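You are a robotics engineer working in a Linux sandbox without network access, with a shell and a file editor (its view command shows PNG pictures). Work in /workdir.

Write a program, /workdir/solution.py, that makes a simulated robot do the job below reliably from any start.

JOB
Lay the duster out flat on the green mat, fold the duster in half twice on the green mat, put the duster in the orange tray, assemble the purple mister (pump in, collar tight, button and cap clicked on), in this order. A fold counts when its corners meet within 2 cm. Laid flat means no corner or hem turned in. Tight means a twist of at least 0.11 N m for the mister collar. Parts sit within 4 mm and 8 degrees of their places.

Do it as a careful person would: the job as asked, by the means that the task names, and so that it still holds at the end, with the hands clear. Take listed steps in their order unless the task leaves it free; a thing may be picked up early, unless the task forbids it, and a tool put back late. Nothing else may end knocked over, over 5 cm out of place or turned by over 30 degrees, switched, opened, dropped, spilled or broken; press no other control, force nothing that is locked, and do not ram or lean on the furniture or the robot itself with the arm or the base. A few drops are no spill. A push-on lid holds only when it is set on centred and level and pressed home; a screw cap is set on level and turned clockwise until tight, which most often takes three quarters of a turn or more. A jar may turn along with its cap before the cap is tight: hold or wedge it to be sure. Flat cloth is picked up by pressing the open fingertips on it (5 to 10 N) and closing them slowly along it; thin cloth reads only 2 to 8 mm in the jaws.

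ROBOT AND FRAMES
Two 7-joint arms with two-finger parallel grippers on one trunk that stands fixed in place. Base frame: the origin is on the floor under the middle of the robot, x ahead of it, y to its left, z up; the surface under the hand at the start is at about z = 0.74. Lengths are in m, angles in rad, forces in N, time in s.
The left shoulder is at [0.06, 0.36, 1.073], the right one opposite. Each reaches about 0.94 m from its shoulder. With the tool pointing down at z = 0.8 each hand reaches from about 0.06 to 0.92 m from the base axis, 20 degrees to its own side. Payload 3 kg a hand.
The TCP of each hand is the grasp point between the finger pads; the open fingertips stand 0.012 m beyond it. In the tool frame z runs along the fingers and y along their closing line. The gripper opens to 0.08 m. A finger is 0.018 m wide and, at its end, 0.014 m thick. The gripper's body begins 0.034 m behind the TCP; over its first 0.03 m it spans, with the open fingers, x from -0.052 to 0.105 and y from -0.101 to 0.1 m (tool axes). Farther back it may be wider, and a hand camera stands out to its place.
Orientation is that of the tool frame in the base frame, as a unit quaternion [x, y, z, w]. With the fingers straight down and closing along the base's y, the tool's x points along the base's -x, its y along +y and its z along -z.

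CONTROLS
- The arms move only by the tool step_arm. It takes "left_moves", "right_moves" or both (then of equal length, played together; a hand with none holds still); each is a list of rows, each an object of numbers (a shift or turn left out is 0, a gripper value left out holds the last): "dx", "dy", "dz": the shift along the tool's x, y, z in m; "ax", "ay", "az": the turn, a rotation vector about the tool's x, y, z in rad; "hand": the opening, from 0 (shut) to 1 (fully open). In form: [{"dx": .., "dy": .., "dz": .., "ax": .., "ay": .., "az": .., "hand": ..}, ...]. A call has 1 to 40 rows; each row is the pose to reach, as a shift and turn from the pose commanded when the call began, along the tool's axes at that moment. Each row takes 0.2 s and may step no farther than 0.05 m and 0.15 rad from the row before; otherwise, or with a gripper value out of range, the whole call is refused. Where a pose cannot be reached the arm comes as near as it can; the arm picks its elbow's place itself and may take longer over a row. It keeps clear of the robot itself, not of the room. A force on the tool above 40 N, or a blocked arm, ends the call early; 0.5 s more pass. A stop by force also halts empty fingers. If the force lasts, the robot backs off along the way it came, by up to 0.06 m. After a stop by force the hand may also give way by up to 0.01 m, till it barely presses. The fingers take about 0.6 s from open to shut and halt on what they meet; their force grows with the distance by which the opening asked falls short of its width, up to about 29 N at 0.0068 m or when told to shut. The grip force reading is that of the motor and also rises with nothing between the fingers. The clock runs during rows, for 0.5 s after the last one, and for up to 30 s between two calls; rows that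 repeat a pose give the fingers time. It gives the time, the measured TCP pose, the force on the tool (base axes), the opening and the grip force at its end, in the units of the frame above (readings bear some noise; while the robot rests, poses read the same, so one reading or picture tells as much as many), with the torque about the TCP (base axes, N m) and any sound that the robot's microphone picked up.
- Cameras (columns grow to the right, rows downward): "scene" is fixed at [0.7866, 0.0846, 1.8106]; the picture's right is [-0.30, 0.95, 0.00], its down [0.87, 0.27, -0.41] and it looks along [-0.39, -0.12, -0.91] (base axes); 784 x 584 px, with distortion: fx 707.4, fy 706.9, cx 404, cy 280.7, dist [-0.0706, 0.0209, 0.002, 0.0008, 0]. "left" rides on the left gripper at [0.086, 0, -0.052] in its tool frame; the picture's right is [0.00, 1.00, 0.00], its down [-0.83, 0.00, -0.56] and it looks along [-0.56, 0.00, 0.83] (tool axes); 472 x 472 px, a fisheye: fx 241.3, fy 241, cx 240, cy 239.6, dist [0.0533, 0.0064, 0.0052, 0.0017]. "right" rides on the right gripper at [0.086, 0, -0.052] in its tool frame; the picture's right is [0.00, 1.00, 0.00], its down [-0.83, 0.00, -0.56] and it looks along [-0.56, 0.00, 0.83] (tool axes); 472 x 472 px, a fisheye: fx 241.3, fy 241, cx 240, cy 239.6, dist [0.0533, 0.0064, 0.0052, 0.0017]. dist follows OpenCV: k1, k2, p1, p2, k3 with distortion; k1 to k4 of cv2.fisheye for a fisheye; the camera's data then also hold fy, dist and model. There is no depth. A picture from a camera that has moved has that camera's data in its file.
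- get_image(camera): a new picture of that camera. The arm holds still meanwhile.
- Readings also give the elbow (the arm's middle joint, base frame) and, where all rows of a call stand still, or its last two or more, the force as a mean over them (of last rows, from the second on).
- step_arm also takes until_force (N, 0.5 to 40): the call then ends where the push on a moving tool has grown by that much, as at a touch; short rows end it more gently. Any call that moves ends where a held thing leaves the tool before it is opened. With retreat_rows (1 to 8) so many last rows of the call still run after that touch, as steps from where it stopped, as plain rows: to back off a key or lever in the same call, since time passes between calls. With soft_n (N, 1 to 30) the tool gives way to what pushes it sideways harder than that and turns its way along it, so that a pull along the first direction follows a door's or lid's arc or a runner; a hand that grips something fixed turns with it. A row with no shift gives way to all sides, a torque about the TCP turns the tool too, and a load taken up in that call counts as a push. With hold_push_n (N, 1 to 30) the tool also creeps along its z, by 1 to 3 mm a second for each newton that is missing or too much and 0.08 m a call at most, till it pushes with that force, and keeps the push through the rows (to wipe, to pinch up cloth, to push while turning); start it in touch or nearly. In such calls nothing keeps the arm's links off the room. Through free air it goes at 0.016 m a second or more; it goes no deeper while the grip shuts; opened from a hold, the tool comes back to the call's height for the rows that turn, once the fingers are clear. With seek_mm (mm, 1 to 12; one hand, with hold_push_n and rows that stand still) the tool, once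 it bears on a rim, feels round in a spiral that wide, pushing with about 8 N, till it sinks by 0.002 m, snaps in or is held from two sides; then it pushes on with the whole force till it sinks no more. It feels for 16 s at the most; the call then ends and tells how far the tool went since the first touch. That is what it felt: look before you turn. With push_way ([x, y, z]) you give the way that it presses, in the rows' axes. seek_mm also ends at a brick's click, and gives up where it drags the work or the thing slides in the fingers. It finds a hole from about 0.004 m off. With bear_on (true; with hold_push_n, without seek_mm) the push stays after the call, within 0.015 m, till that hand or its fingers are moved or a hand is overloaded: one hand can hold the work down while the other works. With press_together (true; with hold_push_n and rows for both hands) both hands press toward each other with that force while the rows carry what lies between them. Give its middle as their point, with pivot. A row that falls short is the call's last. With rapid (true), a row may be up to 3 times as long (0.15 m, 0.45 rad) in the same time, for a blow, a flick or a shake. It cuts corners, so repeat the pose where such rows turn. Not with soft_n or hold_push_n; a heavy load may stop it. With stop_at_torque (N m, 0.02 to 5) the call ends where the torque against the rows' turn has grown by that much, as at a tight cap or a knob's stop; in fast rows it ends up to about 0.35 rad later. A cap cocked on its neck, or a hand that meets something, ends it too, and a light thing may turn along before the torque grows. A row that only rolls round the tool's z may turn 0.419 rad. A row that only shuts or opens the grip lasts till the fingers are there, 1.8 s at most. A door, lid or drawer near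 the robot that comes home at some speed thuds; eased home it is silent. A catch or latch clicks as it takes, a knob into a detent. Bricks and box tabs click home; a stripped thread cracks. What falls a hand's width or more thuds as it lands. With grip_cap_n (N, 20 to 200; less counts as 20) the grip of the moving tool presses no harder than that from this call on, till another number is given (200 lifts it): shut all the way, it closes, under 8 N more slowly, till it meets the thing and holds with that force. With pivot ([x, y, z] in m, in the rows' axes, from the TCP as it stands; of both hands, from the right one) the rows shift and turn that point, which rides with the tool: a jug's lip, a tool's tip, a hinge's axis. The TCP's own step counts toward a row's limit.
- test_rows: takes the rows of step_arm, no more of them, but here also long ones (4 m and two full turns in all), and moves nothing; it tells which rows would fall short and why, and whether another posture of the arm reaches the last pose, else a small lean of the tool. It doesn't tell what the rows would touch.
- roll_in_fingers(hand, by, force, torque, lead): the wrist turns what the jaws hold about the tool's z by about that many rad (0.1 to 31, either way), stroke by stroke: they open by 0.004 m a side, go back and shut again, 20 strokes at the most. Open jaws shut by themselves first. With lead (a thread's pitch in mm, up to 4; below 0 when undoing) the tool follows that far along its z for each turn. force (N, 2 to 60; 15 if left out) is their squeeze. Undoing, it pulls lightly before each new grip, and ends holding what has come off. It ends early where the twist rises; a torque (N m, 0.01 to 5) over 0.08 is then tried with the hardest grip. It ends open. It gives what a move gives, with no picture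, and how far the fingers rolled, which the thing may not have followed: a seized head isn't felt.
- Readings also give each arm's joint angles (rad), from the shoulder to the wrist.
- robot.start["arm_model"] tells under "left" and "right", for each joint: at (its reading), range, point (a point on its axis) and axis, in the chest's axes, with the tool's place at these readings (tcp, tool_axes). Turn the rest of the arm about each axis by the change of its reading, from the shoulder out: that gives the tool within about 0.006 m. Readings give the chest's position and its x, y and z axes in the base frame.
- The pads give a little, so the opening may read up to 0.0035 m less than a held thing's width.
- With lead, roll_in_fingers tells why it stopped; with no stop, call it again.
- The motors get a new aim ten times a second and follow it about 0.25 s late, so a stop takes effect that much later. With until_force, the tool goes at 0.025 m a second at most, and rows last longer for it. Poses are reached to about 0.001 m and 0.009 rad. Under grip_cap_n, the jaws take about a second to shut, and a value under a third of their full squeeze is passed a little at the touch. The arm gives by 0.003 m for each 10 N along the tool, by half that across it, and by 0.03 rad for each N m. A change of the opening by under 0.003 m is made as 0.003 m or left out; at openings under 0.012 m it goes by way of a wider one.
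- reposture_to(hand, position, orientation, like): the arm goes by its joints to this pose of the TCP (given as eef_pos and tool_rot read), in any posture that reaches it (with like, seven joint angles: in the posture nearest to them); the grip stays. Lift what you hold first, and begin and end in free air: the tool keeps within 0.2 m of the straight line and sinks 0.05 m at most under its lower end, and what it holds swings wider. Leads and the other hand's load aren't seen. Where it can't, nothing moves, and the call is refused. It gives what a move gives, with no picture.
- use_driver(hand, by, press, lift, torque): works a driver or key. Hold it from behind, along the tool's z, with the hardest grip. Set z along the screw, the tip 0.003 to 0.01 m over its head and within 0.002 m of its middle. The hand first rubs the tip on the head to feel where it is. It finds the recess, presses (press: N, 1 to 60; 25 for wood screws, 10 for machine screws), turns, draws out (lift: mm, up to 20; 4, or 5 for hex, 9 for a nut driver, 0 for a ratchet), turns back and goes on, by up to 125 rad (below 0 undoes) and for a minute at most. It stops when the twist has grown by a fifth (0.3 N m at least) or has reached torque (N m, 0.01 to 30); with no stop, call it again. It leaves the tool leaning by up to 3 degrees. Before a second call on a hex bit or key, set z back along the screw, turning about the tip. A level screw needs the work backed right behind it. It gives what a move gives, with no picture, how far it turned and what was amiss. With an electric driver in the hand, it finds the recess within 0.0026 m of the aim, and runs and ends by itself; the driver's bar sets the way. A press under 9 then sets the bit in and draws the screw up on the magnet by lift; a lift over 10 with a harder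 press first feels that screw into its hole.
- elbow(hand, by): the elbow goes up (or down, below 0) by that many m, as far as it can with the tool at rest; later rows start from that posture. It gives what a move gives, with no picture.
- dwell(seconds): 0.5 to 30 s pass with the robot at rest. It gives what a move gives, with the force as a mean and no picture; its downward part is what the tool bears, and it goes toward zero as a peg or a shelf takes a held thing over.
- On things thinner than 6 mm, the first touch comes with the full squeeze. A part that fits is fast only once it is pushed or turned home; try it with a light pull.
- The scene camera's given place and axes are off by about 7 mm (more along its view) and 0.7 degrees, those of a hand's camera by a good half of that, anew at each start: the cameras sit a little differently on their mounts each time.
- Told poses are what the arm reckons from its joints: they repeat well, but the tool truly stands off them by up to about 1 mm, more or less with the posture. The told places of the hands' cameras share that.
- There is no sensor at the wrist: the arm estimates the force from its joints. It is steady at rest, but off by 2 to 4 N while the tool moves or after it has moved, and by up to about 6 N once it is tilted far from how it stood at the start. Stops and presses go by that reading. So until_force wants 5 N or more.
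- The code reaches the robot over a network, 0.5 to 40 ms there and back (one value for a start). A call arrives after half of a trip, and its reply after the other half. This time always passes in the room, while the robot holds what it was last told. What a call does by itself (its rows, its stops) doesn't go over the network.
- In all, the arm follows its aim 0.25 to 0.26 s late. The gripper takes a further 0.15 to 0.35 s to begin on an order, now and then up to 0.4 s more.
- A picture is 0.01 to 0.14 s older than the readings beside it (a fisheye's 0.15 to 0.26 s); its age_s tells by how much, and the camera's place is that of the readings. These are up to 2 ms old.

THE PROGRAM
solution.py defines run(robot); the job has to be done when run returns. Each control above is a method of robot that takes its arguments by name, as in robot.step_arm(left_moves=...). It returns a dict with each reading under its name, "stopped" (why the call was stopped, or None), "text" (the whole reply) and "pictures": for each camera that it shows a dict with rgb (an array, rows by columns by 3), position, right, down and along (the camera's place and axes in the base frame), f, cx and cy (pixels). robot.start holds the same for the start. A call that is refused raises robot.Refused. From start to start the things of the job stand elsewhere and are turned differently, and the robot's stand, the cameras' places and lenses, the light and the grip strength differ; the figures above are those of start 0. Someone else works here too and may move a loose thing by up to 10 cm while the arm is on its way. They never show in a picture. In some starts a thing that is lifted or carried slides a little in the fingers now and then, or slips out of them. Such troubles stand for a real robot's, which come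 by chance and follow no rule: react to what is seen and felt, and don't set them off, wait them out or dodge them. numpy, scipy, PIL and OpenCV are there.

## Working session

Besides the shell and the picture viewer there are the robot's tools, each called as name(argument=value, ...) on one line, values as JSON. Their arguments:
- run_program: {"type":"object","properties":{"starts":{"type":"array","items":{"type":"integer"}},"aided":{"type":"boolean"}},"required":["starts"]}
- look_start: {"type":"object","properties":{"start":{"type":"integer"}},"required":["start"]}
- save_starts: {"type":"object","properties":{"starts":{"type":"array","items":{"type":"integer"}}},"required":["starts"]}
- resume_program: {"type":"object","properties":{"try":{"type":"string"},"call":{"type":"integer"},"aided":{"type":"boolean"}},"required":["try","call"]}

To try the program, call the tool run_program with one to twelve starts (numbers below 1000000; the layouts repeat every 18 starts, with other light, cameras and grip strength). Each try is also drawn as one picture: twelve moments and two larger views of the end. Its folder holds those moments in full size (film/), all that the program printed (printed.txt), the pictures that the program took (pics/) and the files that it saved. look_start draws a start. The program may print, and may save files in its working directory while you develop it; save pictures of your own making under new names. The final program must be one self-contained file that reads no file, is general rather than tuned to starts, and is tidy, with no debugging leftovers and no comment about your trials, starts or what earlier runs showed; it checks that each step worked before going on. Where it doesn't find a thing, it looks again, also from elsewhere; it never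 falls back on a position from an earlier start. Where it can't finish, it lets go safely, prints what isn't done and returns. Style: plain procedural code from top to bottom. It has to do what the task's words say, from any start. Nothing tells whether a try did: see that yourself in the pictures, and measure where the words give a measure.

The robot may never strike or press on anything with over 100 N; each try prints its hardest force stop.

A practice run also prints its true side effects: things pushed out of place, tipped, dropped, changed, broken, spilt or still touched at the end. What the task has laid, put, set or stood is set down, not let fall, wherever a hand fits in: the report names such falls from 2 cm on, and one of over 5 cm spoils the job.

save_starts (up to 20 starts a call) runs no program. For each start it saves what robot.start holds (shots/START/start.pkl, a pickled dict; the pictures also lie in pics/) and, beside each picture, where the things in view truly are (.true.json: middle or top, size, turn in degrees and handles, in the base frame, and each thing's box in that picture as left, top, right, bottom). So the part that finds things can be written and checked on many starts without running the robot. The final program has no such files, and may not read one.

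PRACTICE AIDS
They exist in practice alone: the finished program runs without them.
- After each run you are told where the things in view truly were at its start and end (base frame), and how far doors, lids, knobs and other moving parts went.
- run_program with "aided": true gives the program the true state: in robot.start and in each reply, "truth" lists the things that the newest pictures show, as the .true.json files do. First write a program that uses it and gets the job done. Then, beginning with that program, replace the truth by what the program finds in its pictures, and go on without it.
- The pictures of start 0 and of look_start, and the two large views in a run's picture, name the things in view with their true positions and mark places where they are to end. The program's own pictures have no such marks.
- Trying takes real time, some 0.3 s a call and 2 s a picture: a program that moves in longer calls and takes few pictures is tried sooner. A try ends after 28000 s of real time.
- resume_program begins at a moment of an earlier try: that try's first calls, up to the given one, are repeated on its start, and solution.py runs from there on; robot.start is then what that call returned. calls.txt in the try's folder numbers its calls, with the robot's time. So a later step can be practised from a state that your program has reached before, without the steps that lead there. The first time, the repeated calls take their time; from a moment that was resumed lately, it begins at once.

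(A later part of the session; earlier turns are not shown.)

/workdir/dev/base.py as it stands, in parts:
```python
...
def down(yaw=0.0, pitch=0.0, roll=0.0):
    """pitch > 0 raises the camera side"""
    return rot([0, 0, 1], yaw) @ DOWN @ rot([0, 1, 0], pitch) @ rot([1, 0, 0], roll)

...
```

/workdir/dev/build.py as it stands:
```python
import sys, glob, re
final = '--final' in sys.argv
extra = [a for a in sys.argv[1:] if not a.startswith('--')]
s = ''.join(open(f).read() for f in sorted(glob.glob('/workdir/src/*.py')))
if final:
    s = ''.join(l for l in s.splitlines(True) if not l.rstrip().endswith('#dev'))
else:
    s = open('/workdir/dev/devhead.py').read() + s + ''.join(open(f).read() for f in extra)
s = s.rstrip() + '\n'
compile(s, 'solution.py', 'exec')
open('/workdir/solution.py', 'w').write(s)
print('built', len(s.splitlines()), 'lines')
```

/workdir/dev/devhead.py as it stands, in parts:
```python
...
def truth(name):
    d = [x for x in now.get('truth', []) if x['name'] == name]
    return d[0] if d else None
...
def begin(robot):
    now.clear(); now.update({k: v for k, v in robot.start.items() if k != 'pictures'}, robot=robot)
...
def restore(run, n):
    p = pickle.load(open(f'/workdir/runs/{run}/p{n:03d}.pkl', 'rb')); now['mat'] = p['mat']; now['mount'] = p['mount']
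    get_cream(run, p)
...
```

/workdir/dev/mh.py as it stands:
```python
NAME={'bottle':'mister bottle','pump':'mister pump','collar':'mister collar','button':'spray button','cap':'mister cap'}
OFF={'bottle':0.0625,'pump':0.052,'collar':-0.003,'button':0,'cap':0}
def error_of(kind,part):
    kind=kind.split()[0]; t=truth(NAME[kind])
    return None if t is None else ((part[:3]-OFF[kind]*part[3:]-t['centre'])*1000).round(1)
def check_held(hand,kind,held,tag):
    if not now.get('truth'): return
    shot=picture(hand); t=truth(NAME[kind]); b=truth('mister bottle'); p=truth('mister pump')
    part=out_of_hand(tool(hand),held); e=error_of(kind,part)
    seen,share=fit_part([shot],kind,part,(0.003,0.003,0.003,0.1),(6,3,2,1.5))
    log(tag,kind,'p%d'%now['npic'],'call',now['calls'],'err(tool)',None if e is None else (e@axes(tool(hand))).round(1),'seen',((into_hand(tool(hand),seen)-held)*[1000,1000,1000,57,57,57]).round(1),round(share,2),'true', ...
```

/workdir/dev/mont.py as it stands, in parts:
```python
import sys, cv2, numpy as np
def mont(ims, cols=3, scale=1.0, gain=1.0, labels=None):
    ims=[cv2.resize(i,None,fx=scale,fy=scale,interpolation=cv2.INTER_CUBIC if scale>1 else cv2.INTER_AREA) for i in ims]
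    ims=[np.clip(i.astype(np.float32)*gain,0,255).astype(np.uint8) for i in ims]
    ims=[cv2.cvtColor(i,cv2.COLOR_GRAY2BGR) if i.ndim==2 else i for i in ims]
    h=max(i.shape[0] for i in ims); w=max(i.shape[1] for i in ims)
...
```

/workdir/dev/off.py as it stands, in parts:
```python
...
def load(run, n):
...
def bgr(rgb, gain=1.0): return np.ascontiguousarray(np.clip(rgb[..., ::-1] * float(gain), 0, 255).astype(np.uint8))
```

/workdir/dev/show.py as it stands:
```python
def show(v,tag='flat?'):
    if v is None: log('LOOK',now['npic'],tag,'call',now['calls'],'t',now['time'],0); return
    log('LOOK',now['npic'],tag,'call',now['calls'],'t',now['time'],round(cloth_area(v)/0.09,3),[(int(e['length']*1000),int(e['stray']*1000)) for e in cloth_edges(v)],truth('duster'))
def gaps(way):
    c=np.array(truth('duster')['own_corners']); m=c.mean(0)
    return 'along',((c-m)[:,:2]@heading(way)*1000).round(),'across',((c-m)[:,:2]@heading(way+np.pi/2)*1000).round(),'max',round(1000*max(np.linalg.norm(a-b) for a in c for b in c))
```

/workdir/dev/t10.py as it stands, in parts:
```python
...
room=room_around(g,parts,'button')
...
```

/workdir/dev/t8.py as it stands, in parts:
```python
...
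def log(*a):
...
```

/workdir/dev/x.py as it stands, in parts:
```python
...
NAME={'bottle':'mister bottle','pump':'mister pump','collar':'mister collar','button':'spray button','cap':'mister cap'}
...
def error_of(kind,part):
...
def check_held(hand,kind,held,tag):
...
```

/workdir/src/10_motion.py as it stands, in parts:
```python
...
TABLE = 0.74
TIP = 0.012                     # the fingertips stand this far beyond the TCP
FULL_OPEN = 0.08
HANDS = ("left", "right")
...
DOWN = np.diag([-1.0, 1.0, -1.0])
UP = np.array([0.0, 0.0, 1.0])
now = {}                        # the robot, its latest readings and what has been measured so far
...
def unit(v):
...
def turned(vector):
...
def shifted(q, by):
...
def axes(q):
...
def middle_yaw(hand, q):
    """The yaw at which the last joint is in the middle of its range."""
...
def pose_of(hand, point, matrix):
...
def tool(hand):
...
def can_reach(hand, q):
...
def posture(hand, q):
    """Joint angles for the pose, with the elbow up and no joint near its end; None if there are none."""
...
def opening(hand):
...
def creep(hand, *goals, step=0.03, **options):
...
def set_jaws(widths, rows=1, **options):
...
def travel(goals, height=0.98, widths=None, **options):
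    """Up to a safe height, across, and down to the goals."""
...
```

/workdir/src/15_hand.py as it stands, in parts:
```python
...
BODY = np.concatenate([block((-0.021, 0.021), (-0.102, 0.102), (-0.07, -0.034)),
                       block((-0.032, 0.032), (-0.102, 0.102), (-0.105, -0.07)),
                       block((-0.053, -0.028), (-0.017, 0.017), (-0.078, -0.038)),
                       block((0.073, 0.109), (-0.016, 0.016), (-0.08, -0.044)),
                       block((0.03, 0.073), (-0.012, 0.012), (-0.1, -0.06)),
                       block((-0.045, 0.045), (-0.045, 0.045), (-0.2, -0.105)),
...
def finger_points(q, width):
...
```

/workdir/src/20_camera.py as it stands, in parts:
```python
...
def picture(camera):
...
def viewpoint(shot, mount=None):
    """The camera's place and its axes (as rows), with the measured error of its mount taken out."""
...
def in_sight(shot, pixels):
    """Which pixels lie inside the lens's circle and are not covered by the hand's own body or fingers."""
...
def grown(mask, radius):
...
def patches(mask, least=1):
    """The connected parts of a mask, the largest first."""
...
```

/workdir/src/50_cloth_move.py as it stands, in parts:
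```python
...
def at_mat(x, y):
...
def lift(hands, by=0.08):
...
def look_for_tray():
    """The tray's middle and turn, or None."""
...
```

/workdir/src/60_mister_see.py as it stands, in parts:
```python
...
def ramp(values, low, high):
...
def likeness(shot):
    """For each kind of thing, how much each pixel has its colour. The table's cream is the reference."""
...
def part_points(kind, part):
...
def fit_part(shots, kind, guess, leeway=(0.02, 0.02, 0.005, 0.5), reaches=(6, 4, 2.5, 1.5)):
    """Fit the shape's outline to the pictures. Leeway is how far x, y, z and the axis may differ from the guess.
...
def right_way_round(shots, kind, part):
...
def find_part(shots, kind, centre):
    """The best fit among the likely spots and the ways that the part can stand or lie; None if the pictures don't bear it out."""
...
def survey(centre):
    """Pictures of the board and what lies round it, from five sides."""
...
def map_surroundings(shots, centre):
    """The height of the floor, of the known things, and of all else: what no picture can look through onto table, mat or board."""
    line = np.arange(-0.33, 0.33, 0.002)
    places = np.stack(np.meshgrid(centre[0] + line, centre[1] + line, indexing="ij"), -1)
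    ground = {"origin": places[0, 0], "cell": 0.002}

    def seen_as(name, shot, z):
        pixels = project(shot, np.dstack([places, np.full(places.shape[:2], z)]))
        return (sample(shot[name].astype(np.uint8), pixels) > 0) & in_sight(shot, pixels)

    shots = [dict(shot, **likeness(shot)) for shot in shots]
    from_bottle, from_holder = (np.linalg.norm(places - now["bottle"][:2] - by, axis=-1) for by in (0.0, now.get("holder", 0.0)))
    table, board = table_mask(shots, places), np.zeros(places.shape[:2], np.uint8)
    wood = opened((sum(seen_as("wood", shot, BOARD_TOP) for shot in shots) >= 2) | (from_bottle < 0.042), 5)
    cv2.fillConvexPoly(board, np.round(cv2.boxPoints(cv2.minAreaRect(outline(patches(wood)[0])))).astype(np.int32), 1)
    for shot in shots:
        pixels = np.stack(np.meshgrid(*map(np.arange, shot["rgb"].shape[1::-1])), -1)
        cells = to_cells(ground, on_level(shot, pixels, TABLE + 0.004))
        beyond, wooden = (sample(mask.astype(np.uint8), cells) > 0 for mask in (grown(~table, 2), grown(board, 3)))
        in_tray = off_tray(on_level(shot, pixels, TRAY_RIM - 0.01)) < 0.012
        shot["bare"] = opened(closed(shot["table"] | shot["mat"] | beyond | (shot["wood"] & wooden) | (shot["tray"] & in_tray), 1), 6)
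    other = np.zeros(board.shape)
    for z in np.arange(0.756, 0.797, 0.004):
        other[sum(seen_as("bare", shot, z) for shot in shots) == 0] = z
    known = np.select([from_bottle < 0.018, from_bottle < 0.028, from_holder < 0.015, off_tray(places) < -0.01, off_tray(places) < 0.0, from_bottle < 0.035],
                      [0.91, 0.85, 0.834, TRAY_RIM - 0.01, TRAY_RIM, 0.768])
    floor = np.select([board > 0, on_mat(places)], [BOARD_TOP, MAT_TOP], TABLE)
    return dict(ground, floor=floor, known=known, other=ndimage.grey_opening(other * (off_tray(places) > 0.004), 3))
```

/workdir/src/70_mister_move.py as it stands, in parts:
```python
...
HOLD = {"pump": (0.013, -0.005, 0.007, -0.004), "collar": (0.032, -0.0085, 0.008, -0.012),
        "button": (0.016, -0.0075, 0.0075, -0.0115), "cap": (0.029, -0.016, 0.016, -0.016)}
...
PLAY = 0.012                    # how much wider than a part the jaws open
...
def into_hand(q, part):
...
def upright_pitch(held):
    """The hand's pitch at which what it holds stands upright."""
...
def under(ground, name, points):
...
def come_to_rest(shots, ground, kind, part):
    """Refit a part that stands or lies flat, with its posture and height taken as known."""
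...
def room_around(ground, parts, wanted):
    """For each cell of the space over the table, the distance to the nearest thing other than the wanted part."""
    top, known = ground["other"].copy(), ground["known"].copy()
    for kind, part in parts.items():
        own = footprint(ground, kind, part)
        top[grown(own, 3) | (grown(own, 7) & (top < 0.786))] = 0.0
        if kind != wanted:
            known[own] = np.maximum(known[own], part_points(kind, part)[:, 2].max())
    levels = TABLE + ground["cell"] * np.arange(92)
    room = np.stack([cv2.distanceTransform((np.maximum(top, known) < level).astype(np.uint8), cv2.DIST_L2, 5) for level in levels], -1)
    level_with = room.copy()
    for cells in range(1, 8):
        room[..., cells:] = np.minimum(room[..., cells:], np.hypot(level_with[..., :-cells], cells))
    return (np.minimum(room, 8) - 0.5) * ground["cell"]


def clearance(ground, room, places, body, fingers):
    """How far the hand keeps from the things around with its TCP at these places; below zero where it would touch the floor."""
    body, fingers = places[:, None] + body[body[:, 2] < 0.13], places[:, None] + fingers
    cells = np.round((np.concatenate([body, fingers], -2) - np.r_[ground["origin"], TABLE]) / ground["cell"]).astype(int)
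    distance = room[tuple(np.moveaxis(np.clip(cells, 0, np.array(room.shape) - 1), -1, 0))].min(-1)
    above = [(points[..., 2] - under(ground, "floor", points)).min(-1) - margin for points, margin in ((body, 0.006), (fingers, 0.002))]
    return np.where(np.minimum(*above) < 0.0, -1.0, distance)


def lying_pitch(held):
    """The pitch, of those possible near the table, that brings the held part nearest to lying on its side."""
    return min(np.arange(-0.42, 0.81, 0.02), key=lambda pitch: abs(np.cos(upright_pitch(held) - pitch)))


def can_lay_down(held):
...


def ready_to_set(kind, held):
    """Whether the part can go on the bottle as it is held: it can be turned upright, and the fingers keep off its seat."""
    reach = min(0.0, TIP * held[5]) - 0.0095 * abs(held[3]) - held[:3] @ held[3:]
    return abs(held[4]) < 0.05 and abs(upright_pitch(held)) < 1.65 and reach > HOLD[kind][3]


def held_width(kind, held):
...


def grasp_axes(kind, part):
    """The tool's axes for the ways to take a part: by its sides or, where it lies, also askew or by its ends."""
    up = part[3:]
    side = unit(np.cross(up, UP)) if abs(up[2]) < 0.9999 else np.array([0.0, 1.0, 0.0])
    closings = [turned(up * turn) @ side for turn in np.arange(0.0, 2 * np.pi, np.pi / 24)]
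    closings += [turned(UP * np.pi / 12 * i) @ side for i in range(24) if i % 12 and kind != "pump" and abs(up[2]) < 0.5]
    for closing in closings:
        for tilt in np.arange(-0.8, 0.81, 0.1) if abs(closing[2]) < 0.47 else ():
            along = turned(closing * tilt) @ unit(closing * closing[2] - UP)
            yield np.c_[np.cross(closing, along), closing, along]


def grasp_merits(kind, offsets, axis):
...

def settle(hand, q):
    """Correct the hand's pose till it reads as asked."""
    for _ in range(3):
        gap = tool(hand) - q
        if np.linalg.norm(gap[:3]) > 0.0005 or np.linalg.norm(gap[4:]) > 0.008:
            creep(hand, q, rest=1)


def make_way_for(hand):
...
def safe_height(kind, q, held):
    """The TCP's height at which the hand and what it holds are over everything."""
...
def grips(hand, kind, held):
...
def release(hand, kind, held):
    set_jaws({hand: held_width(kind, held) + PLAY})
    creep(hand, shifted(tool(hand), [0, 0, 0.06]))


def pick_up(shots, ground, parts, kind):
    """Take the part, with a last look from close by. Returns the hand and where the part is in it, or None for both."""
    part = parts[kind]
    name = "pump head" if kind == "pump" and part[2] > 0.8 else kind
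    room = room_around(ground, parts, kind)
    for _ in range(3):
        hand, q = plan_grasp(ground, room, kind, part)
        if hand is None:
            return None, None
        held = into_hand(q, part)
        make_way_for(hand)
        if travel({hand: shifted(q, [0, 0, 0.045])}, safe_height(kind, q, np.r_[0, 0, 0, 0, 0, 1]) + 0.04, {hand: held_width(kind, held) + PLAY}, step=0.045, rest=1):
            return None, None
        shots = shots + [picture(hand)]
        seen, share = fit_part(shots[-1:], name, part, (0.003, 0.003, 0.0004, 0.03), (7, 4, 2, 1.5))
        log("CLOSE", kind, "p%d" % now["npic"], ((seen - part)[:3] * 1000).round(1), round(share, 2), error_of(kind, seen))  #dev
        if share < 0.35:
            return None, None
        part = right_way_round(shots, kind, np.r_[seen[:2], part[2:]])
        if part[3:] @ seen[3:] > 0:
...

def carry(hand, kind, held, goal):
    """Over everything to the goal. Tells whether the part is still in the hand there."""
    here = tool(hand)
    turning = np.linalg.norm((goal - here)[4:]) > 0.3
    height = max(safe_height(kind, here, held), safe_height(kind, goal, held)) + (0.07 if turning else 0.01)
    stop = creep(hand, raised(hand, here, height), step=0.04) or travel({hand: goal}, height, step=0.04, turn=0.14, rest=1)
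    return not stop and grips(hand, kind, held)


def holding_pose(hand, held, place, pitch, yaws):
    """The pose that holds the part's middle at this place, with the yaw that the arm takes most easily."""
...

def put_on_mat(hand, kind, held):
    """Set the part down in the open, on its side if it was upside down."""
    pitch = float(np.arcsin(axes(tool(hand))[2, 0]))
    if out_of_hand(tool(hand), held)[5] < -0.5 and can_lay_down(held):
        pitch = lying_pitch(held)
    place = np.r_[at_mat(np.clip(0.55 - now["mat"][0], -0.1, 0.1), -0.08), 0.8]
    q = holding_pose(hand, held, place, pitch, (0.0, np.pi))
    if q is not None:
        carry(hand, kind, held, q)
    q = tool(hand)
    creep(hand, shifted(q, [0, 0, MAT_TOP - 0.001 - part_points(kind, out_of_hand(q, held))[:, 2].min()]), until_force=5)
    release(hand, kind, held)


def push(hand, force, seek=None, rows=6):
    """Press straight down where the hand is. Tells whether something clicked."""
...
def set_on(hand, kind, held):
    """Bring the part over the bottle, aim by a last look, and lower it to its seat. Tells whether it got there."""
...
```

View /workdir/v/a.png

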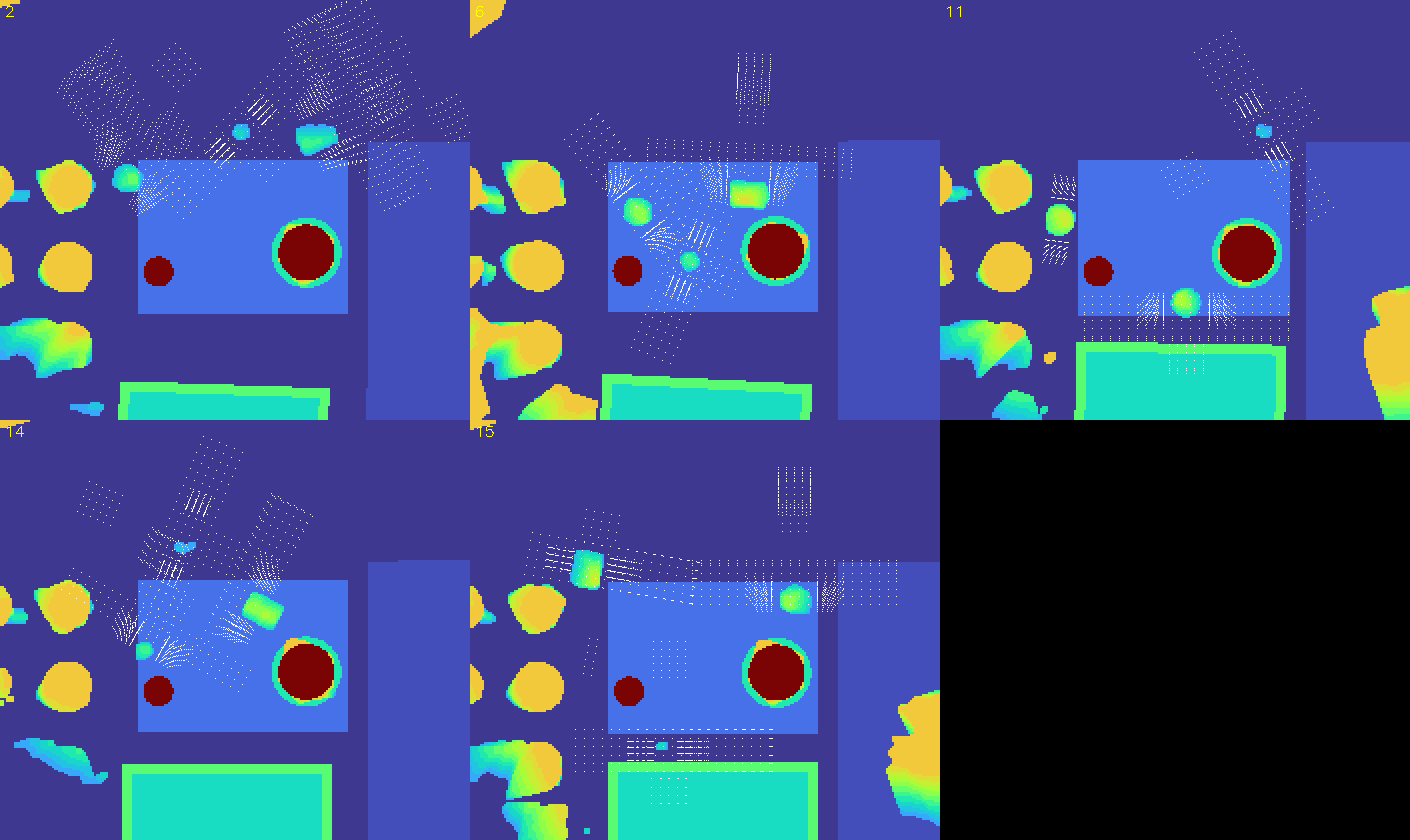

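```bash
cd /workdir; python3 - <<'E'
s=open('src/70_mister_move.py').read()
a=s.index('def clearance'); b=s.index('def settle')
new='''def clearance(ground, room, places, body, fingers):
    """How far the hand keeps from the things around with its TCP at these places; below zero where it would touch the floor."""
    found = np.ones(len(places))
    for points, margin in ((fingers[::5], 0.002), (body[::9], 0.006), (fingers, 0.002), (body[body[:, 2] < 0.13], 0.006)):
        points = places[found > 0, None] + points
        cells = np.round((points - np.r_[ground["origin"], TABLE]) / ground["cell"]).astype(int)
        distance = room[tuple(np.moveaxis(np.clip(cells, 0, np.array(room.shape) - 1), -1, 0))]
        found[found > 0] = np.minimum(found[found > 0], np.where(points[..., 2] < under(ground, "floor", points) + margin, -1.0, distance).min(-1))
    return found


def lying_pitch(held):
    """The pitch, of those possible near the table, that brings the held part nearest to lying on its side."""
    return min(np.arange(-0.42, 0.81, 0.02), key=lambda pitch: abs(np.cos(upright_pitch(held) - pitch)))


def can_lay_down(held):
    return abs(held[4]) < 0.05 and abs(np.cos(upright_pitch(held) - lying_pitch(held))) < 0.45


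def pad_contact(kind, offsets, axis, beyond=0.0):
    """How much of the part's axis lies between the pads, with its middle at these places in the hand."""
    stations = np.linspace(*HOLD[kind][1:3], 25)
    line = offsets[..., None, :] + stations[:, None] * axis
    return ((np.abs(line[..., 0]) < 0.0088) & (line[..., 2] > -0.006) & (line[..., 2] < TIP + beyond)).mean(-1) * np.ptp(stations)


def ready_to_set(kind, offsets, axis):
    """Whether the part can go on the bottle as it is held: well in the pads, the right way up, and with the fingers off its seat."""
    reach = min(0.0, TIP * axis[2]) - 0.0095 * abs(axis[0]) - offsets @ axis
    fit = (reach > HOLD[kind][3]) & (pad_contact(kind, offsets, axis, -0.001) > 0.006) & (np.abs(offsets[..., 1]) < 0.002)
    return fit & (abs(axis[1]) < 0.05) & (axis[2] < 0.08)


def held_width(kind, held):
    return np.ptp(part_points(kind, held)[:, 1]) if abs(held[4]) > 0.05 else HOLD[kind][0]


def jaws_for(kind, held):
    return held_width(kind, held) + PLAY + 2 * abs(held[1])


def grasp_axes(kind, part):
    """The tool's axes for the ways to take a part: by its sides or, where it lies, also askew or by its ends."""
    up = part[3:]
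    side = unit(np.cross(up, UP)) if abs(up[2]) < 0.9999 else np.array([0.0, 1.0, 0.0])
    closings = [turned(up * turn) @ side for turn in np.arange(0.0, 2 * np.pi, np.pi / 24)]
    closings += [turned(UP * np.pi / 12 * i) @ side for i in range(24) if i % 12 and kind != "pump" and abs(up[2]) < 0.5]
    for closing in closings:
        for tilt in np.arange(-0.8, 0.81, 0.1) if abs(closing[2]) < 0.47 else ():
            along = turned(closing * tilt) @ unit(closing * closing[2] - UP)
            yield np.c_[np.cross(closing, along), closing, along]


def plan_grasp(ground, room, kind, part):
    """The hand and the pose to take a part best: clear of all else, well in the pads and, if that can be, ready to be set on the bottle.
    In a tight spot the hand may stand off to one side, so that one finger sweeps the part to the other."""
    plain = np.array([[x, 0.0, z] for x in np.arange(-0.01, 0.011, 0.002) for z in np.arange(-0.003, 0.02, 0.0015)])
    ways, best = [], (-9.0, None, None)
    for matrix in grasp_axes(kind, part):
        axis = part[3:] @ matrix
        held = np.r_[0.0, 0.0, 0.0, axis]
        merits = ramp(pad_contact(kind, plain, axis), 0.0, 0.012) - 40 * np.linalg.norm(np.cross(plain - [0.0, 0.0, 0.004], axis), axis=1)
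        merits -= 0.3 * np.arccos(-matrix[2, 2]) + abs(np.sin(2 * np.arcsin(np.clip(axis[1], -1, 1)))) - (part[5] < -0.5 and can_lay_down(held))
        merits[pad_contact(kind, plain, axis, 0.0) < 0.004] -= 1.0
        merits[pad_contact(kind, plain, axis, 0.0035) < 0.005] = -99.0
        ready = ready_to_set(kind, plain, axis) * (2.2 - 0.6 * abs(upright_pitch(held)))
        for hand in HANDS:
            q = pose_of(hand, part[:3], matrix)
            for aside in np.linspace(-0.5, 0.5, 5) * (FULL_OPEN - jaws_for(kind, held)) if can_reach(hand, q) else ():
                cost = 0.05 * abs(q[3] - middle_yaw(hand, q)) + (hand == "left") + (0.5 + 20 * abs(aside) if aside else -ready)
                ways.append((merits - cost, hand, q, matrix, np.r_[0.0, aside, 0.0, axis]))
    for merits, hand, q, matrix, held in sorted(ways, key=lambda way: -way[0].max()):
        tried = merits + 4.0 > best[0]
        if tried.any():
            places = part[:3] - (plain[tried] + held[:3]) @ matrix.T
            widths = np.linspace(jaws_for(kind, held * [0, 0, 0, 1, 1, 1]), jaws_for(kind, held), 3 if held[1] else 1)
            fingers = np.concatenate([finger_points(np.zeros(6), width) for width in widths]) @ DOWN
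            clear = clearance(ground, room, places, BODY @ matrix.T, fingers @ matrix.T)
            fitness = merits[tried] + np.interp(clear, [0.0, 0.0009, 0.005, 0.012], [-99.0, 0.6, 3.0, 4.0])
            q = np.r_[places[np.argmax(fitness)], q[3:]]
            if fitness.max() > best[0] and all(posture(hand, np.r_[q[:2], z, q[3:]]) is not None for z in (q[2], 0.95)):
                best = (fitness.max(), hand, q)
                note = ("PLAN", kind, hand, q.round(3), "fit", round(best[0], 2), "clear", round(float(clear[np.argmax(fitness)]), 4), "held", into_hand(q, part).round(4), "ready", ready_to_set(kind, into_hand(q, part)[:3], held[3:]))  #dev
    log(*(note if best[1] else ("PLAN", kind, None)))  #dev
    return best[1:]


'''
s=s[:a]+new+s[b:]
s=s.replace('''    levels = TABLE + ground["cell"] * np.arange(92)''','''    for blob in patches(top > 0.0, 25):
        top[grown(blob, 0 if (top[blob] > 0.79).sum() > 300 else 4) & ((top > 0.77) | ((top[blob] > 0.79).sum() <= 300))] = TALLEST
    levels = TABLE + ground["cell"] * np.arange(92)''')
s=s.replace('''    for blob in patches(top > 0.0, 25):
        top[grown(blob, 0 if (top[blob] > 0.79).sum() > 300 else 4) & ((top > 0.77) | ((top[blob] > 0.79).sum() <= 300))] = TALLEST
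''','''    for blob in patches(top > 0.0, 40):
        if (top[blob] > 0.79).sum() < 300:
            top[grown(blob, 3)] = top.max()
''')
s=s.replace("{hand: held_width(kind, held) + PLAY}, step=0.045","{hand: jaws_for(kind, held)}, step=0.045")
s=s.replace("held_width(kind, held) + PLAY})","jaws_for(kind, held)})")
open('src/70_mister_move.py','w').write(s)
s=open('src/60_mister_see.py').read()
s=s.replace("np.arange(0.756, 0.797, 0.004)","np.arange(0.7545, 0.795, 0.004)")
open('src/60_mister_see.py','w').write(s)
E
python3 dev/t10.py | tail -4; python3 dev/t8.py 2 6 11 14 15 | grep -v "pump\|find\|map" | cut -c1-190
```

```text
PLAN button right [ 0.569 -0.186  0.762  3.144 -0.134  0.298] fit -0.93 clear 0.001 held [-0.002   0.      0.015  -0.9553  0.      0.2955] ready False
6.59432315826416
PLAN cap right [ 0.361 -0.182  0.76   1.186 -0.556  0.225] fit 6.41 clear 0.015 held [-0.002   0.      0.003  -0.8253 -0.     -0.5646] ready True
1.0920779705047607
      1.1s final pitch 0.05
   PLAN collar right [ 0.415 -0.317  0.767  2.155 -0.242 -0.515] fit 6.13 clear 0.0118 held [-0.008  -0.      0.012   0.7148  0.     -0.6994] ready True
      1.6s final pitch 0.80
   PLAN button right [ 0.369 -0.202  0.755  2.618  0.     0.   ] fit 7.14 clear 0.0138 held [ 0.    -0.     0.006 -0.     0.    -1.   ] ready True
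      1.2s final pitch -0.00
   PLAN cap right [ 0.369 -0.121  0.762  1.969 -0.676 -0.443] fit 6.35 clear 0.015 held [ 0.     -0.      0.009  -0.6967  0.     -0.7174] ready True
      0.9s final pitch -0.77
      1.1s final pitch 0.05
   PLAN collar left [ 0.349 -0.323  0.766 -1.047 -0.173 -0.1  ] fit 5.79 clear 0.0122 held [-0.002   0.      0.009  -0.1987 -0.     -0.9801] ready True
      1.9s final pitch -0.20
   PLAN button right [ 0.401 -0.274  0.763  1.178  0.    -0.   ] fit 5.96 clear 0.0046 held [ 0.     0.     0.006 -0.    -0.    -1.   ] ready True
      1.7s final pitch -0.00
   PLAN cap left [ 0.326 -0.216  0.771 -0.052 -0.031 -0.599] fit 3.44 clear 0.013 held [-0.002   0.      0.0105  0.      1.     -0.    ] ready False
      2.7s final pitch 0.96
      1.1s final pitch 0.05
   PLAN collar right [ 0.594 -0.247  0.764  0.     0.     0.3  ] fit 6.47 clear 0.0106 held [ 0.002   0.      0.009   0.2955  0.     -0.9553] ready True
      1.4s final pitch 0.30
   PLAN button right [ 0.418 -0.169  0.754  2.094  0.     0.   ] fit 7.16 clear 0.015 held [ 0.    -0.     0.006 -0.     0.    -1.   ] ready True
      1.2s final pitch -0.00
   PLAN cap right [ 0.508 -0.373  0.778  0.393  0.153 -0.37 ] fit 4.81 clear 0.0062 held [ 0.008  -0.      0.018   0.3894  0.      0.9211] ready False
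      2.9s final pitch 2.74
      1.1s final pitch 0.04
   PLAN collar right [ 0.458 -0.26   0.755  1.178  0.    -0.   ] fit 7.2 clear 0.015 held [ 0.     0.     0.006 -0.    -0.    -1.   ] ready True
      1.1s final pitch -0.00
   PLAN button right [ 0.563 -0.294  0.765  2.487 -0.183 -0.238] fit 5.36 clear 0.0054 held [ 0.006   0.      0.0105  0.2955 -0.     -0.9553] ready True
      1.8s final pitch 0.30
   PLAN cap right [ 0.527 -0.188  0.769  1.099  0.205 -0.254] fit 6.24 clear 0.0118 held [-0.006  -0.      0.0075  0.9553  0.     -0.2955] ready True
      1.2s final pitch 1.27
      1.2s final pitch 0.06
   PLAN collar right [ 0.416 -0.218  0.765 -0.131 -0.052 -0.397] fit 6.69 clear 0.013 held [ 0.002   0.      0.009  -0.3894 -0.     -0.9211] ready True
      1.7s final pitch -0.40
   PLAN button right [ 0.562 -0.338  0.755  0.    -0.    -0.   ] fit 3.04 clear 0.007 held [-0.008  -0.013   0.0075 -1.      0.      0.    ] ready False
      3.4s final pitch -1.57
   PLAN cap right [ 0.383 -0.423  0.764 -0.189 -0.239  0.145] fit 5.96 clear 0.0123 held [-0.006  -0.      0.009  -0.995   0.     -0.0998] ready True
      1.3s final pitch -1.47
```

```bash
cd /workdir; python3 - <<'E'
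s=open('src/70_mister_move.py').read()
s=s.replace('''    set_jaws({hand: jaws_for(kind, held)})
    creep(hand, shifted(tool(hand), [0, 0, 0.06]))''','''    set_jaws({hand: max(opening(hand), held_width(kind, held) + PLAY)})
    creep(hand, shifted(tool(hand), [0, 0, 0.06]))''')
s=s.replace('''    """Set the part down in the open, on its side if it was upside down."""
''','''    """Set the part down in the open, on its side if it was upside down."""
    held = held * [1, 0, 1, 1, 1, 1]
''')
s=s.replace('''    pitch = float(np.arcsin(axes(tool(hand))[2, 0]))
''','''    pitch = float(np.arcsin(axes(tool(hand))[2, 0]))
''')
open('src/70_mister_move.py','w').write(s)
E
cat > dev/m6.py <<'E'
def tr(tag,hand='right'):
    picture(hand)
    log(tag,[(k,truth(NAME[k])['centre'],truth(NAME[k])['tilt'],truth(NAME[k])['foot_top_z']) for k in NAME if truth(NAME[k])])
def run(robot):
    begin(robot); restore('037_start13',9)
    set_jaws({'right':0.05}); lift(['right'],0.08)
    now['tray']=look_for_tray()
    for attempt in range(3):
        c=at_mat(-0.125,-0.331); shots=survey(c)
        now['bottle']=find_part(shots,'bottle',c); now['holder']=np.array([0.019,-0.147])
        g=map_surroundings(shots,c); parts={k:come_to_rest(shots,g,k,find_part(shots,k,c)) for k in ('button','cap')}
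        kind='button'
        hand,held=pick_up(shots,g,parts,kind); log('HELD',hand,held)
        if hand is None: continue
        if ready_to_set(kind,held[:3],held[3:]): break
        put_on_mat(hand,kind,held)
    ok=set_on(hand,kind,held); log('OK',ok)
    for f in (8,12,16,20,25):
        log('PUSH',f,push(hand,f),tool(hand).round(4),now['text'][-150:].replace('\n',' ')); tr('after')
E
cat dev/show.py dev/mh.py dev/m6.py > dev/x.py; python3 dev/build.py dev/x.py
```

```text
built 1616 lines
```

resume_program(try="040_start13", call=223, aided=true)

```text
start 13: the program crashed; ended at 346 s after 71 calls; force stops 0; side effects: none; picture: runs/043_start13/film.png
truly, at the start (base frame, m): duster middle [0.596, 0.2, 0.763], its own corners [[0.551, 0.163, 0.744], [0.524, 0.226, 0.766], [0.673, 0.2, 0.744], [0.639, 0.179, 0.745]], 19% lying open; green mat top [0.575, 0.218, 0.743], turned 90.0 degrees; duster tray top [0.701, -0.115, 0.744], turned -99.0 degrees; mister pump middle [0.509, -0.185, 0.817], turned -90.0 degrees; mister collar middle [0.384, -0.057, 0.752], turned -127.0 degrees; spray button middle [0.562, -0.187, 0.748], turned 91.0 degrees; mister cap middle [0.363, -0.181, 0.754], turned 67.0 degrees; spice spoon middle [0.736, -0.28, 0.779], turned -90.0 degrees; cumin pot middle [0.665, -0.275, 0.767], turned 90.0 degrees; coriander pot middle [0.585, -0.275, 0.767], turned 90.0 degrees; spice spoon middle [0.736, -0.35, 0.779], turned -90.0 degrees; chilli pot middle [0.585, -0.357, 0.767], turned 90.0 degrees; orange tray middle [0.701, -0.115, 0.757], turned -99.0 degrees; spoon rest middle [0.735, -0.315, 0.753], turned -90.0 degrees; salt pot middle [0.505, -0.275, 0.767], turned 90.0 degrees; pepper pot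 middle [0.505, -0.357, 0.767], turned 90.0 degrees
truly, at the end (base frame, m): duster middle [0.596, 0.2, 0.763], its own corners [[0.551, 0.163, 0.744], [0.524, 0.226, 0.766], [0.673, 0.2, 0.744], [0.639, 0.179, 0.745]], 19% lying open; green mat top [0.575, 0.218, 0.743], turned 90.0 degrees; duster tray top [0.701, -0.115, 0.744], turned -99.0 degrees; mister pump middle [0.492, -0.036, 0.83], turned 99.0 degrees; mister collar middle [0.493, -0.036, 0.872], turned -126.0 degrees; spray button middle [0.562, -0.187, 0.748], turned 91.0 degrees; mister cap middle [0.363, -0.181, 0.754], turned 67.0 degrees; coriander pot middle [0.585, -0.275, 0.767], turned 90.0 degrees; salt pot middle [0.505, -0.275, 0.767], turned 90.0 degrees; mister board middle [0.477, -0.098, 0.786], turned -91.0 degrees; cumin pot middle [0.665, -0.275, 0.767], turned 90.0 degrees; orange tray middle [0.701, -0.115, 0.757], turned -99.0 degrees; mister bottle middle [0.493, -0.036, 0.81], turned 102.0 degrees; turmeric pot middle [0.425, -0.275, 0.767], turned 90.0 degrees; chilli pot middle [0.585, -0.357, 0.767], turned 90.0 degrees; pepper pot middle [0.505, -0.357, 0.767], turned 90.0 degrees
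truly, parts that move: brown carton back bottom flap turns from 90 (shut) to 0 (open) degrees: 0 at the start, 0 to 0 on the way, 0 at the end; brown carton right bottom flap turns from 90 (shut) to 0 (open) degrees: -0 at the start, -0 to -0 on the way, -0 at the end; brown carton back wall turns from 90 (shut) to 0 (open) degrees: 178 at the start, 178 to 178 on the way, 178 at the end; brown carton right wall turns from 90 (shut) to 0 (open) degrees: 2 at the start, 2 to 2 on the way, 2 at the end
Traceback (most recent call last):
  File "solution.py", line 1614, in run
    ok=set_on(hand,kind,held); log('OK',ok)
  File "solution.py", line 1537, in set_on
    q = holding_pose(hand, held, np.r_[now["bottle"][:2], SEAT[kind]], upright_pitch(held), np.arange(0.0, 2 * np.pi, np.pi / 8))
                                                                       ~~~~~~~~~~~~~^^^^^^
  File "solution.py", line 1293, in upright_pitch
    return float(np.arctan2(held[3], -held[5]))
                            ~~~~^^^
TypeError: 'NoneType' object is not subscriptable
```

```bash
cd /workdir; grep -v "^#" runs/043_start13/log.txt | cut -c1-220 | grep -v "FOUND\|HOLLOW"; grep -A8 "^PLAN" runs/043_start13/log.txt | grep "^#" | cut -c1-230 | head -12
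```

```text
TRAYBOX 1 [ 0.70074827 -0.11621063] [0.21212687 0.20856667 0.21212686 0.2085667 ] {'name': 'duster tray', 'top': [0.701, -0.115, 0.744], 'size': [0.196, 0.196], 'yaw': -99.0}
PLAN button right [ 0.569 -0.186  0.762  3.146 -0.134  0.298] fit -0.93 clear 0.001 held [-0.002   0.      0.015  -0.9553  0.      0.2955] ready False
CLOSE button p7 [-2.1  0.9  0.1] 0.29 [-1.6  0.2  0. ]
HELD None None
PLAN button right [ 0.566 -0.186  0.761  3.141 -0.133  0.298] fit -0.7 clear 0.001 held [-0.      0.      0.0135  0.9553 -0.     -0.2955] ready False
CLOSE button p13 [-1.8  0.6  0. ] 0.26 [-1.3 -0.  -0.1]
HELD None None
PLAN button right [ 0.569 -0.186  0.762  3.119 -0.126  0.301] fit -0.93 clear 0.001 held [-0.002   0.      0.015   0.9553 -0.     -0.2955] ready False
CLOSE button p19 [-1.9  0.3  0. ] 0.29 [-1.5 -0.3  0.1]
HELD None None
#23 t=268.9 (8s)  n1  L [0.4004, 0.6381, 1.0796] [-0.0, 0.0, -0.0] F[-0.9, -0.1, 0.2] w0.08 J[-0.6, -0.3, -0.0, 2.4, -0.0, 1.1, -0.7] 
#24 t=269.6 (2s)  n1  R [0.4826, -0.098, 0.9932] [3.3, -0.02, 0.1] F[0.9, -1.1, -2.0] w0.0796 J[0.5, -0.0, 0.0, 2.3, 0.0, 1.0, -2.8] 
#25 t=271.1 (1s) reposture_to n0 {'hand': 'right', 'position': [0.5687834736573628, -0.18572789721773753, 0.9935872758797696], 'like': [0.32853182508760015, 0.23713855078353863, 0.011653585058622786, 1.9174707648558342, -0.0303917
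#26 t=272.8 (2s)  n6  R [0.5683, -0.1863, 0.8066] [3.15, -0.14, 0.3] F[-0.3, -0.8, 0.5] w0.0445 J[0.3, 0.5, 0.0, 2.0, -0.1, 0.9, -2.8] 
#27 image right -> p007
#28 t=273.8 (1s)  n2  R [0.5689, -0.1869, 0.9466] [3.15, -0.14, 0.3] F[1.3, 0.1, -0.7] w0.0296 J[0.3, 0.3, 0.1, 2.0, -0.0, 1.2, -2.8] 
#45 t=305.4 (8s)  n1  L [0.4, 0.6386, 1.08] [0.0, -0.01, -0.0] F[-0.5, -1.5, -0.2] w0.08 J[-0.6, -0.3, -0.0, 2.4, -0.0, 1.1, -0.7] 
#46 t=306.1 (2s)  n1  R [0.4821, -0.0979, 0.9939] [3.3, -0.01, 0.1] F[1.3, -0.2, -0.8] w0.0796 J[0.5, -0.0, 0.0, 2.3, 0.0, 1.0, -2.8] 
#47 t=307.4 (1s) reposture_to n0 {'hand': 'right', 'position': [0.5664581861515504, -0.18583853931490757, 0.9935872758800699], 'like': [0.32960351915176395, 0.2307135072873931, 0.011145514254862704, 1.92641446325683, -0.0283935100
#48 t=309.1 (2s)  n6  R [0.5649, -0.1859, 0.8049] [3.14, -0.13, 0.3] F[0.4, -1.0, 0.0] w0.0445 J[0.3, 0.5, 0.0, 2.0, -0.1, 0.9, -2.8] 
#49 image right -> p013
#50 t=310.1 (1s)  n2  R [0.5651, -0.1862, 0.9466] [3.14, -0.13, 0.3] F[0.8, -0.7, -0.7] w0.0296 J[0.3, 0.3, 0.0, 2.0, -0.0, 1.2, -2.8] 
```

```bash
cd /workdir; cat dev/ov.py; cat > dev/t13.py <<'E'
exec(open('/workdir/dev/off.py').read())
ims=[]
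for n in (7,13):
    p=load('043_start13',n); im=bgr(p['rgb'],1.5); ims.append(im); ims.append(cv2.cvtColor((likeness(p)['button']*255).astype(np.uint8),cv2.COLOR_GRAY2BGR))
    px=np.stack(np.meshgrid(np.arange(472),np.arange(472)),-1); ims[-1][~in_sight(p,px)]//=2; ims[-1][~in_sight(p,px),0]=120
cv2.imwrite('/workdir/v/a.png',np.hstack(ims[:3]))
E
python3 dev/t13.py
```

```text
def overlay(p,kind,part,half=50,zoom=3,centre=None):
    u=project(p,part[:3] if centre is None else centre); im=bgr(p['rgb'],min(2.0,210/np.percentile(p['rgb'],97)))
    M=np.array([[zoom,0,zoom*(half-u[0])],[0,zoom,zoom*(half-u[1])]])
    im=cv2.warpAffine(im,M,(int(2*half*zoom),)*2,flags=cv2.INTER_CUBIC)
    pts,nr,px,sh=edges_near(p,kind,part,3)
    if len(pts):
        for a,b,s in zip(project(p,pts),px,sh):
            cv2.circle(im,tuple(np.round(M@np.r_[a,1]).astype(int).tolist()),1,(0,255,255),-1)
            if s>0.2: cv2.circle(im,tuple(np.round(M@np.r_[b,1]).astype(int).tolist()),1,(0,0,255),-1)
    return im
```

View /workdir/v/a.png

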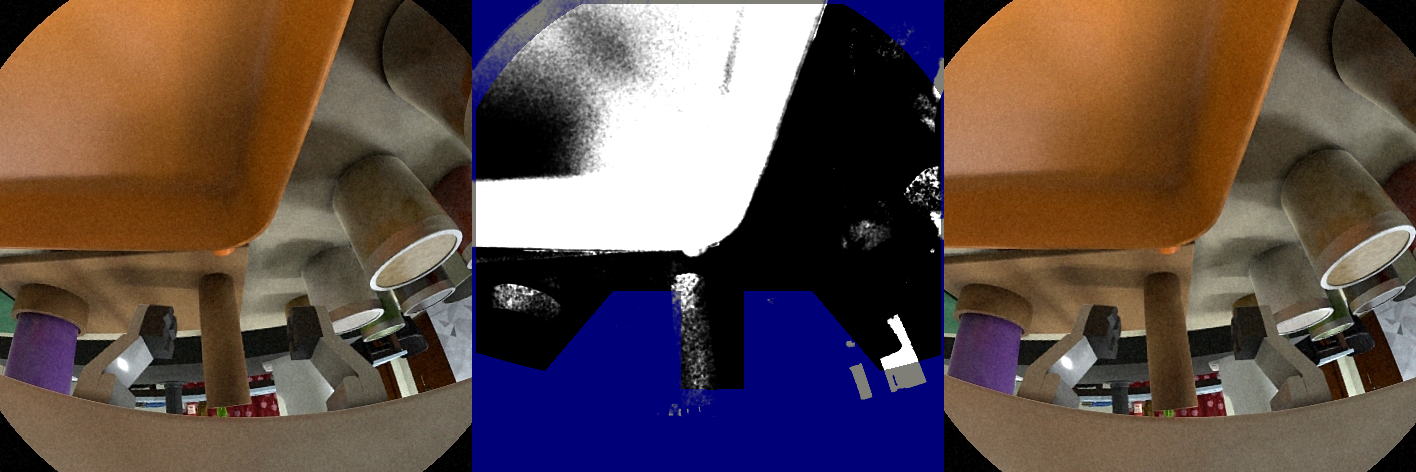

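```bash
cd /workdir; python3 - <<'E'
s=open('src/70_mister_move.py').read()
a=s.index('def pick_up'); b=s.index('def carry(')
new='''def hidden(ground, shot, part):
    """Whether something known stands between the camera and the part."""
    line = part[:3] + np.linspace(0.05, 1.0, 60)[:, None] * (viewpoint(shot)[0] - part[:3])
    return (under(ground, "known", line) > line[:, 2]).any()


def pick_up(shots, ground, parts, kind):
    """Take the part, with a last look from close by. Returns the hand and where the part is in it, or None for both."""
    part = parts[kind]
    name = "pump head" if kind == "pump" and part[2] > 0.8 else kind
    room = room_around(ground, parts, kind)
    for _ in range(3):
        hand, q = plan_grasp(ground, room, kind, part)
        if hand is None:
            return None, None
        held = into_hand(q, part)
        make_way_for(hand)
        set_jaws({hand: jaws_for(kind, held)})
        if travel({hand: shifted(q, [0, 0, 0.045])}, safe_height(kind, q, np.r_[0, 0, 0, 0, 0, 1]) + 0.04, step=0.045, rest=2):
            return None, None
        shots = shots + [picture(hand)]
        seen, share = fit_part(shots[-1:], name, part, (0.003, 0.003, 0.0004, 0.03), (7, 4, 2, 1.5))
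        log("CLOSE", kind, "p%d" % now["npic"], ((seen - part)[:3] * 1000).round(1), round(share, 2), error_of(kind, seen), error_of(kind, part), hidden(ground, shots[-1], part))  #dev
        if hidden(ground, shots[-1], part):
            break
        if share < 0.35:
            return None, None
        part = right_way_round(shots, kind, np.r_[seen[:2], part[2:]])
        if part[3:] @ seen[3:] > 0:
            break
    q[:3] = part[:3] - axes(q) @ held[:3]
    if not creep(hand, shifted(q, [0, 0, 0.03]), shifted(q, [0, 0, 0.003]), until_force=8):
        settle(hand, q)
        held[[0, 2]] = into_hand(tool(hand), part)[[0, 2]]
        set_jaws({hand: 0.0}, grip_cap_n=20)
        if grips(hand, kind, held):
            check_held(hand, kind, held, "GRIPPED")  #dev
            return hand, held
    release(hand, kind, held)
    return None, None


'''
s=s[:a]+new+s[b:]
open('src/70_mister_move.py','w').write(s)
E
cat dev/show.py dev/mh.py dev/m6.py > dev/x.py; python3 dev/build.py dev/x.py
```

```text
built 1625 lines
```

resume_program(try="040_start13", call=223, aided=true)

```text
start 13: the program crashed; ended at 351 s after 73 calls; force stops 0; side effects: none; picture: runs/044_start13/film.png
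truly, at the start (base frame, m): duster middle [0.596, 0.2, 0.763], its own corners [[0.551, 0.163, 0.744], [0.524, 0.226, 0.766], [0.673, 0.2, 0.744], [0.639, 0.179, 0.745]], 19% lying open; green mat top [0.575, 0.218, 0.743], turned 90.0 degrees; duster tray top [0.701, -0.115, 0.744], turned -99.0 degrees; mister pump middle [0.509, -0.185, 0.817], turned -90.0 degrees; mister collar middle [0.384, -0.057, 0.752], turned -127.0 degrees; spray button middle [0.562, -0.187, 0.748], turned 91.0 degrees; mister cap middle [0.363, -0.181, 0.754], turned 67.0 degrees; spice spoon middle [0.736, -0.28, 0.779], turned -90.0 degrees; cumin pot middle [0.665, -0.275, 0.767], turned 90.0 degrees; coriander pot middle [0.585, -0.275, 0.767], turned 90.0 degrees; spice spoon middle [0.736, -0.35, 0.779], turned -90.0 degrees; chilli pot middle [0.585, -0.357, 0.767], turned 90.0 degrees; orange tray middle [0.701, -0.115, 0.757], turned -99.0 degrees; spoon rest middle [0.735, -0.315, 0.753], turned -90.0 degrees; salt pot middle [0.505, -0.275, 0.767], turned 90.0 degrees; pepper pot middle [0.505, -0.357, 0.767], turned 90.0 degrees
truly, at the end (base frame, m): duster middle [0.594, 0.2, 0.76], its own corners [[0.551, 0.163, 0.744], [0.524, 0.227, 0.764], [0.673, 0.2, 0.744], [0.639, 0.179, 0.744]], 19% lying open; green mat top [0.575, 0.218, 0.743], turned 90.0 degrees; duster tray top [0.701, -0.115, 0.744], turned -99.0 degrees; mister pump middle [0.492, -0.036, 0.83], turned 99.0 degrees; mister collar middle [0.493, -0.036, 0.872], turned -127.0 degrees; spray button middle [0.545, 0.141, 0.756], turned 78.0 degrees; mister cap middle [0.363, -0.181, 0.754], turned 67.0 degrees; mister bottle middle [0.493, -0.036, 0.81], turned 101.0 degrees; mister board middle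 [0.477, -0.098, 0.786], turned -91.0 degrees; salt pot middle [0.505, -0.275, 0.767], turned 90.0 degrees; turmeric pot middle [0.425, -0.275, 0.767], turned 90.0 degrees; coriander pot middle [0.585, -0.275, 0.767], turned 90.0 degrees; orange tray middle [0.701, -0.115, 0.757], turned -99.0 degrees; cumin pot middle [0.665, -0.275, 0.767], turned 90.0 degrees; pepper pot middle [0.505, -0.357, 0.767], turned 90.0 degrees; cardamom pot middle [0.425, -0.357, 0.767], turned 90.0 degrees
truly, parts that move: brown carton back bottom flap turns from 90 (shut) to 0 (open) degrees: 0 at the start, 0 to 0 on the way, 0 at the end; brown carton right bottom flap turns from 90 (shut) to 0 (open) degrees: -0 at the start, -0 to -0 on the way, -0 at the end; brown carton back wall turns from 90 (shut) to 0 (open) degrees: 178 at the start, 178 to 178 on the way, 178 at the end; brown carton right wall turns from 90 (shut) to 0 (open) degrees: 2 at the start, 2 to 2 on the way, 2 at the end; brown carton front bottom flap turns from 90 (shut) to 0 (open) degrees: 0 at the start, 0 to 0 on the way, 0 at the end; brown carton left bottom flap turns from 90 (shut) to 0 (open) degrees: 0 at the start, 0 to 0 on the way, 0 at the end
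Traceback (most recent call last):
  File "solution.py", line 1623, in run
    ok=set_on(hand,kind,held); log('OK',ok)
  File "solution.py", line 1546, in set_on
    q = holding_pose(hand, held, np.r_[now["bottle"][:2], SEAT[kind]], upright_pitch(held), np.arange(0.0, 2 * np.pi, np.pi / 8))
                                                                       ~~~~~~~~~~~~~^^^^^^
  File "solution.py", line 1293, in upright_pitch
    return float(np.arctan2(held[3], -held[5]))
                            ~~~~^^^
TypeError: 'NoneType' object is not subscriptable
```

```bash
cd /workdir; grep -v "^#" runs/044_start13/log.txt | cut -c1-330 | grep -v "FOUND\|HOLLOW\|TRAYBOX"
```

```text
PLAN button right [ 0.569 -0.186  0.762  3.14  -0.132  0.298] fit -0.93 clear 0.001 held [-0.002   0.      0.015  -0.9553  0.      0.2955] ready False
CLOSE button p7 [-2.3  0.9  0. ] 0.27 [-1.9  0.3  0. ] [ 0.4 -0.6 -0. ] True
GRIPPED button p8 call 34 err(tool) [ 0.4 -0.1 -0. ] seen [ 0. -0.  0. -0. -0.  0.] 0.0 true ([0.562, -0.188, 0.748], 90) bottle [0.493, -0.036] pump None
HELD right [-1.65369109e-03  6.21667273e-15  1.49791584e-02 -9.55336489e-01
  2.00830132e-13  2.95520207e-01]
PLAN button None
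HELD None None
PLAN button None
HELD None None
```

```bash
cd /workdir; python3 - <<'E'
s=open('src/70_mister_move.py').read()
s=s.replace('''    place = np.r_[at_mat(np.clip(0.55 - now["mat"][0], -0.1, 0.1), -0.08), 0.8]
    q = holding_pose(hand, held, place, pitch, (0.0, np.pi))''','''    q = holding_pose(hand, held, np.r_[open_place(), 0.8], pitch, (0.0, np.pi))''')
s=s.replace('''def put_on_mat(''','''def open_place():
    if "stage" in now: return now["stage"]  #dev
    return at_mat(np.clip(0.55 - now["mat"][0], -0.1, 0.1), -0.07)


def put_on_mat(''')
open('src/70_mister_move.py','w').write(s)
s=open('dev/m6.py').read()
s=s.replace("    for attempt in range(3):\n        c=at_mat(-0.125,-0.331); shots=survey(c)\n        now['bottle']=find_part(shots,'bottle',c);","    now['stage']=at_mat(-0.15,-0.08); c=at_mat(-0.125,-0.331)\n    for attempt in range(3):\n        shots=survey(c)\n        now['bottle']=find_part(shots,'bottle',c) if not attempt else now['bottle'];")
s=s.replace("for k in ('button','cap')}","for k in ('button',)}").replace("put_on_mat(hand,kind,held)","put_on_mat(hand,kind,held); c=open_place()")
open('dev/m6.py','w').write(s)
E
cat dev/show.py dev/mh.py dev/m6.py > dev/x.py; python3 dev/build.py dev/x.py
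```

```text
built 1630 lines
```

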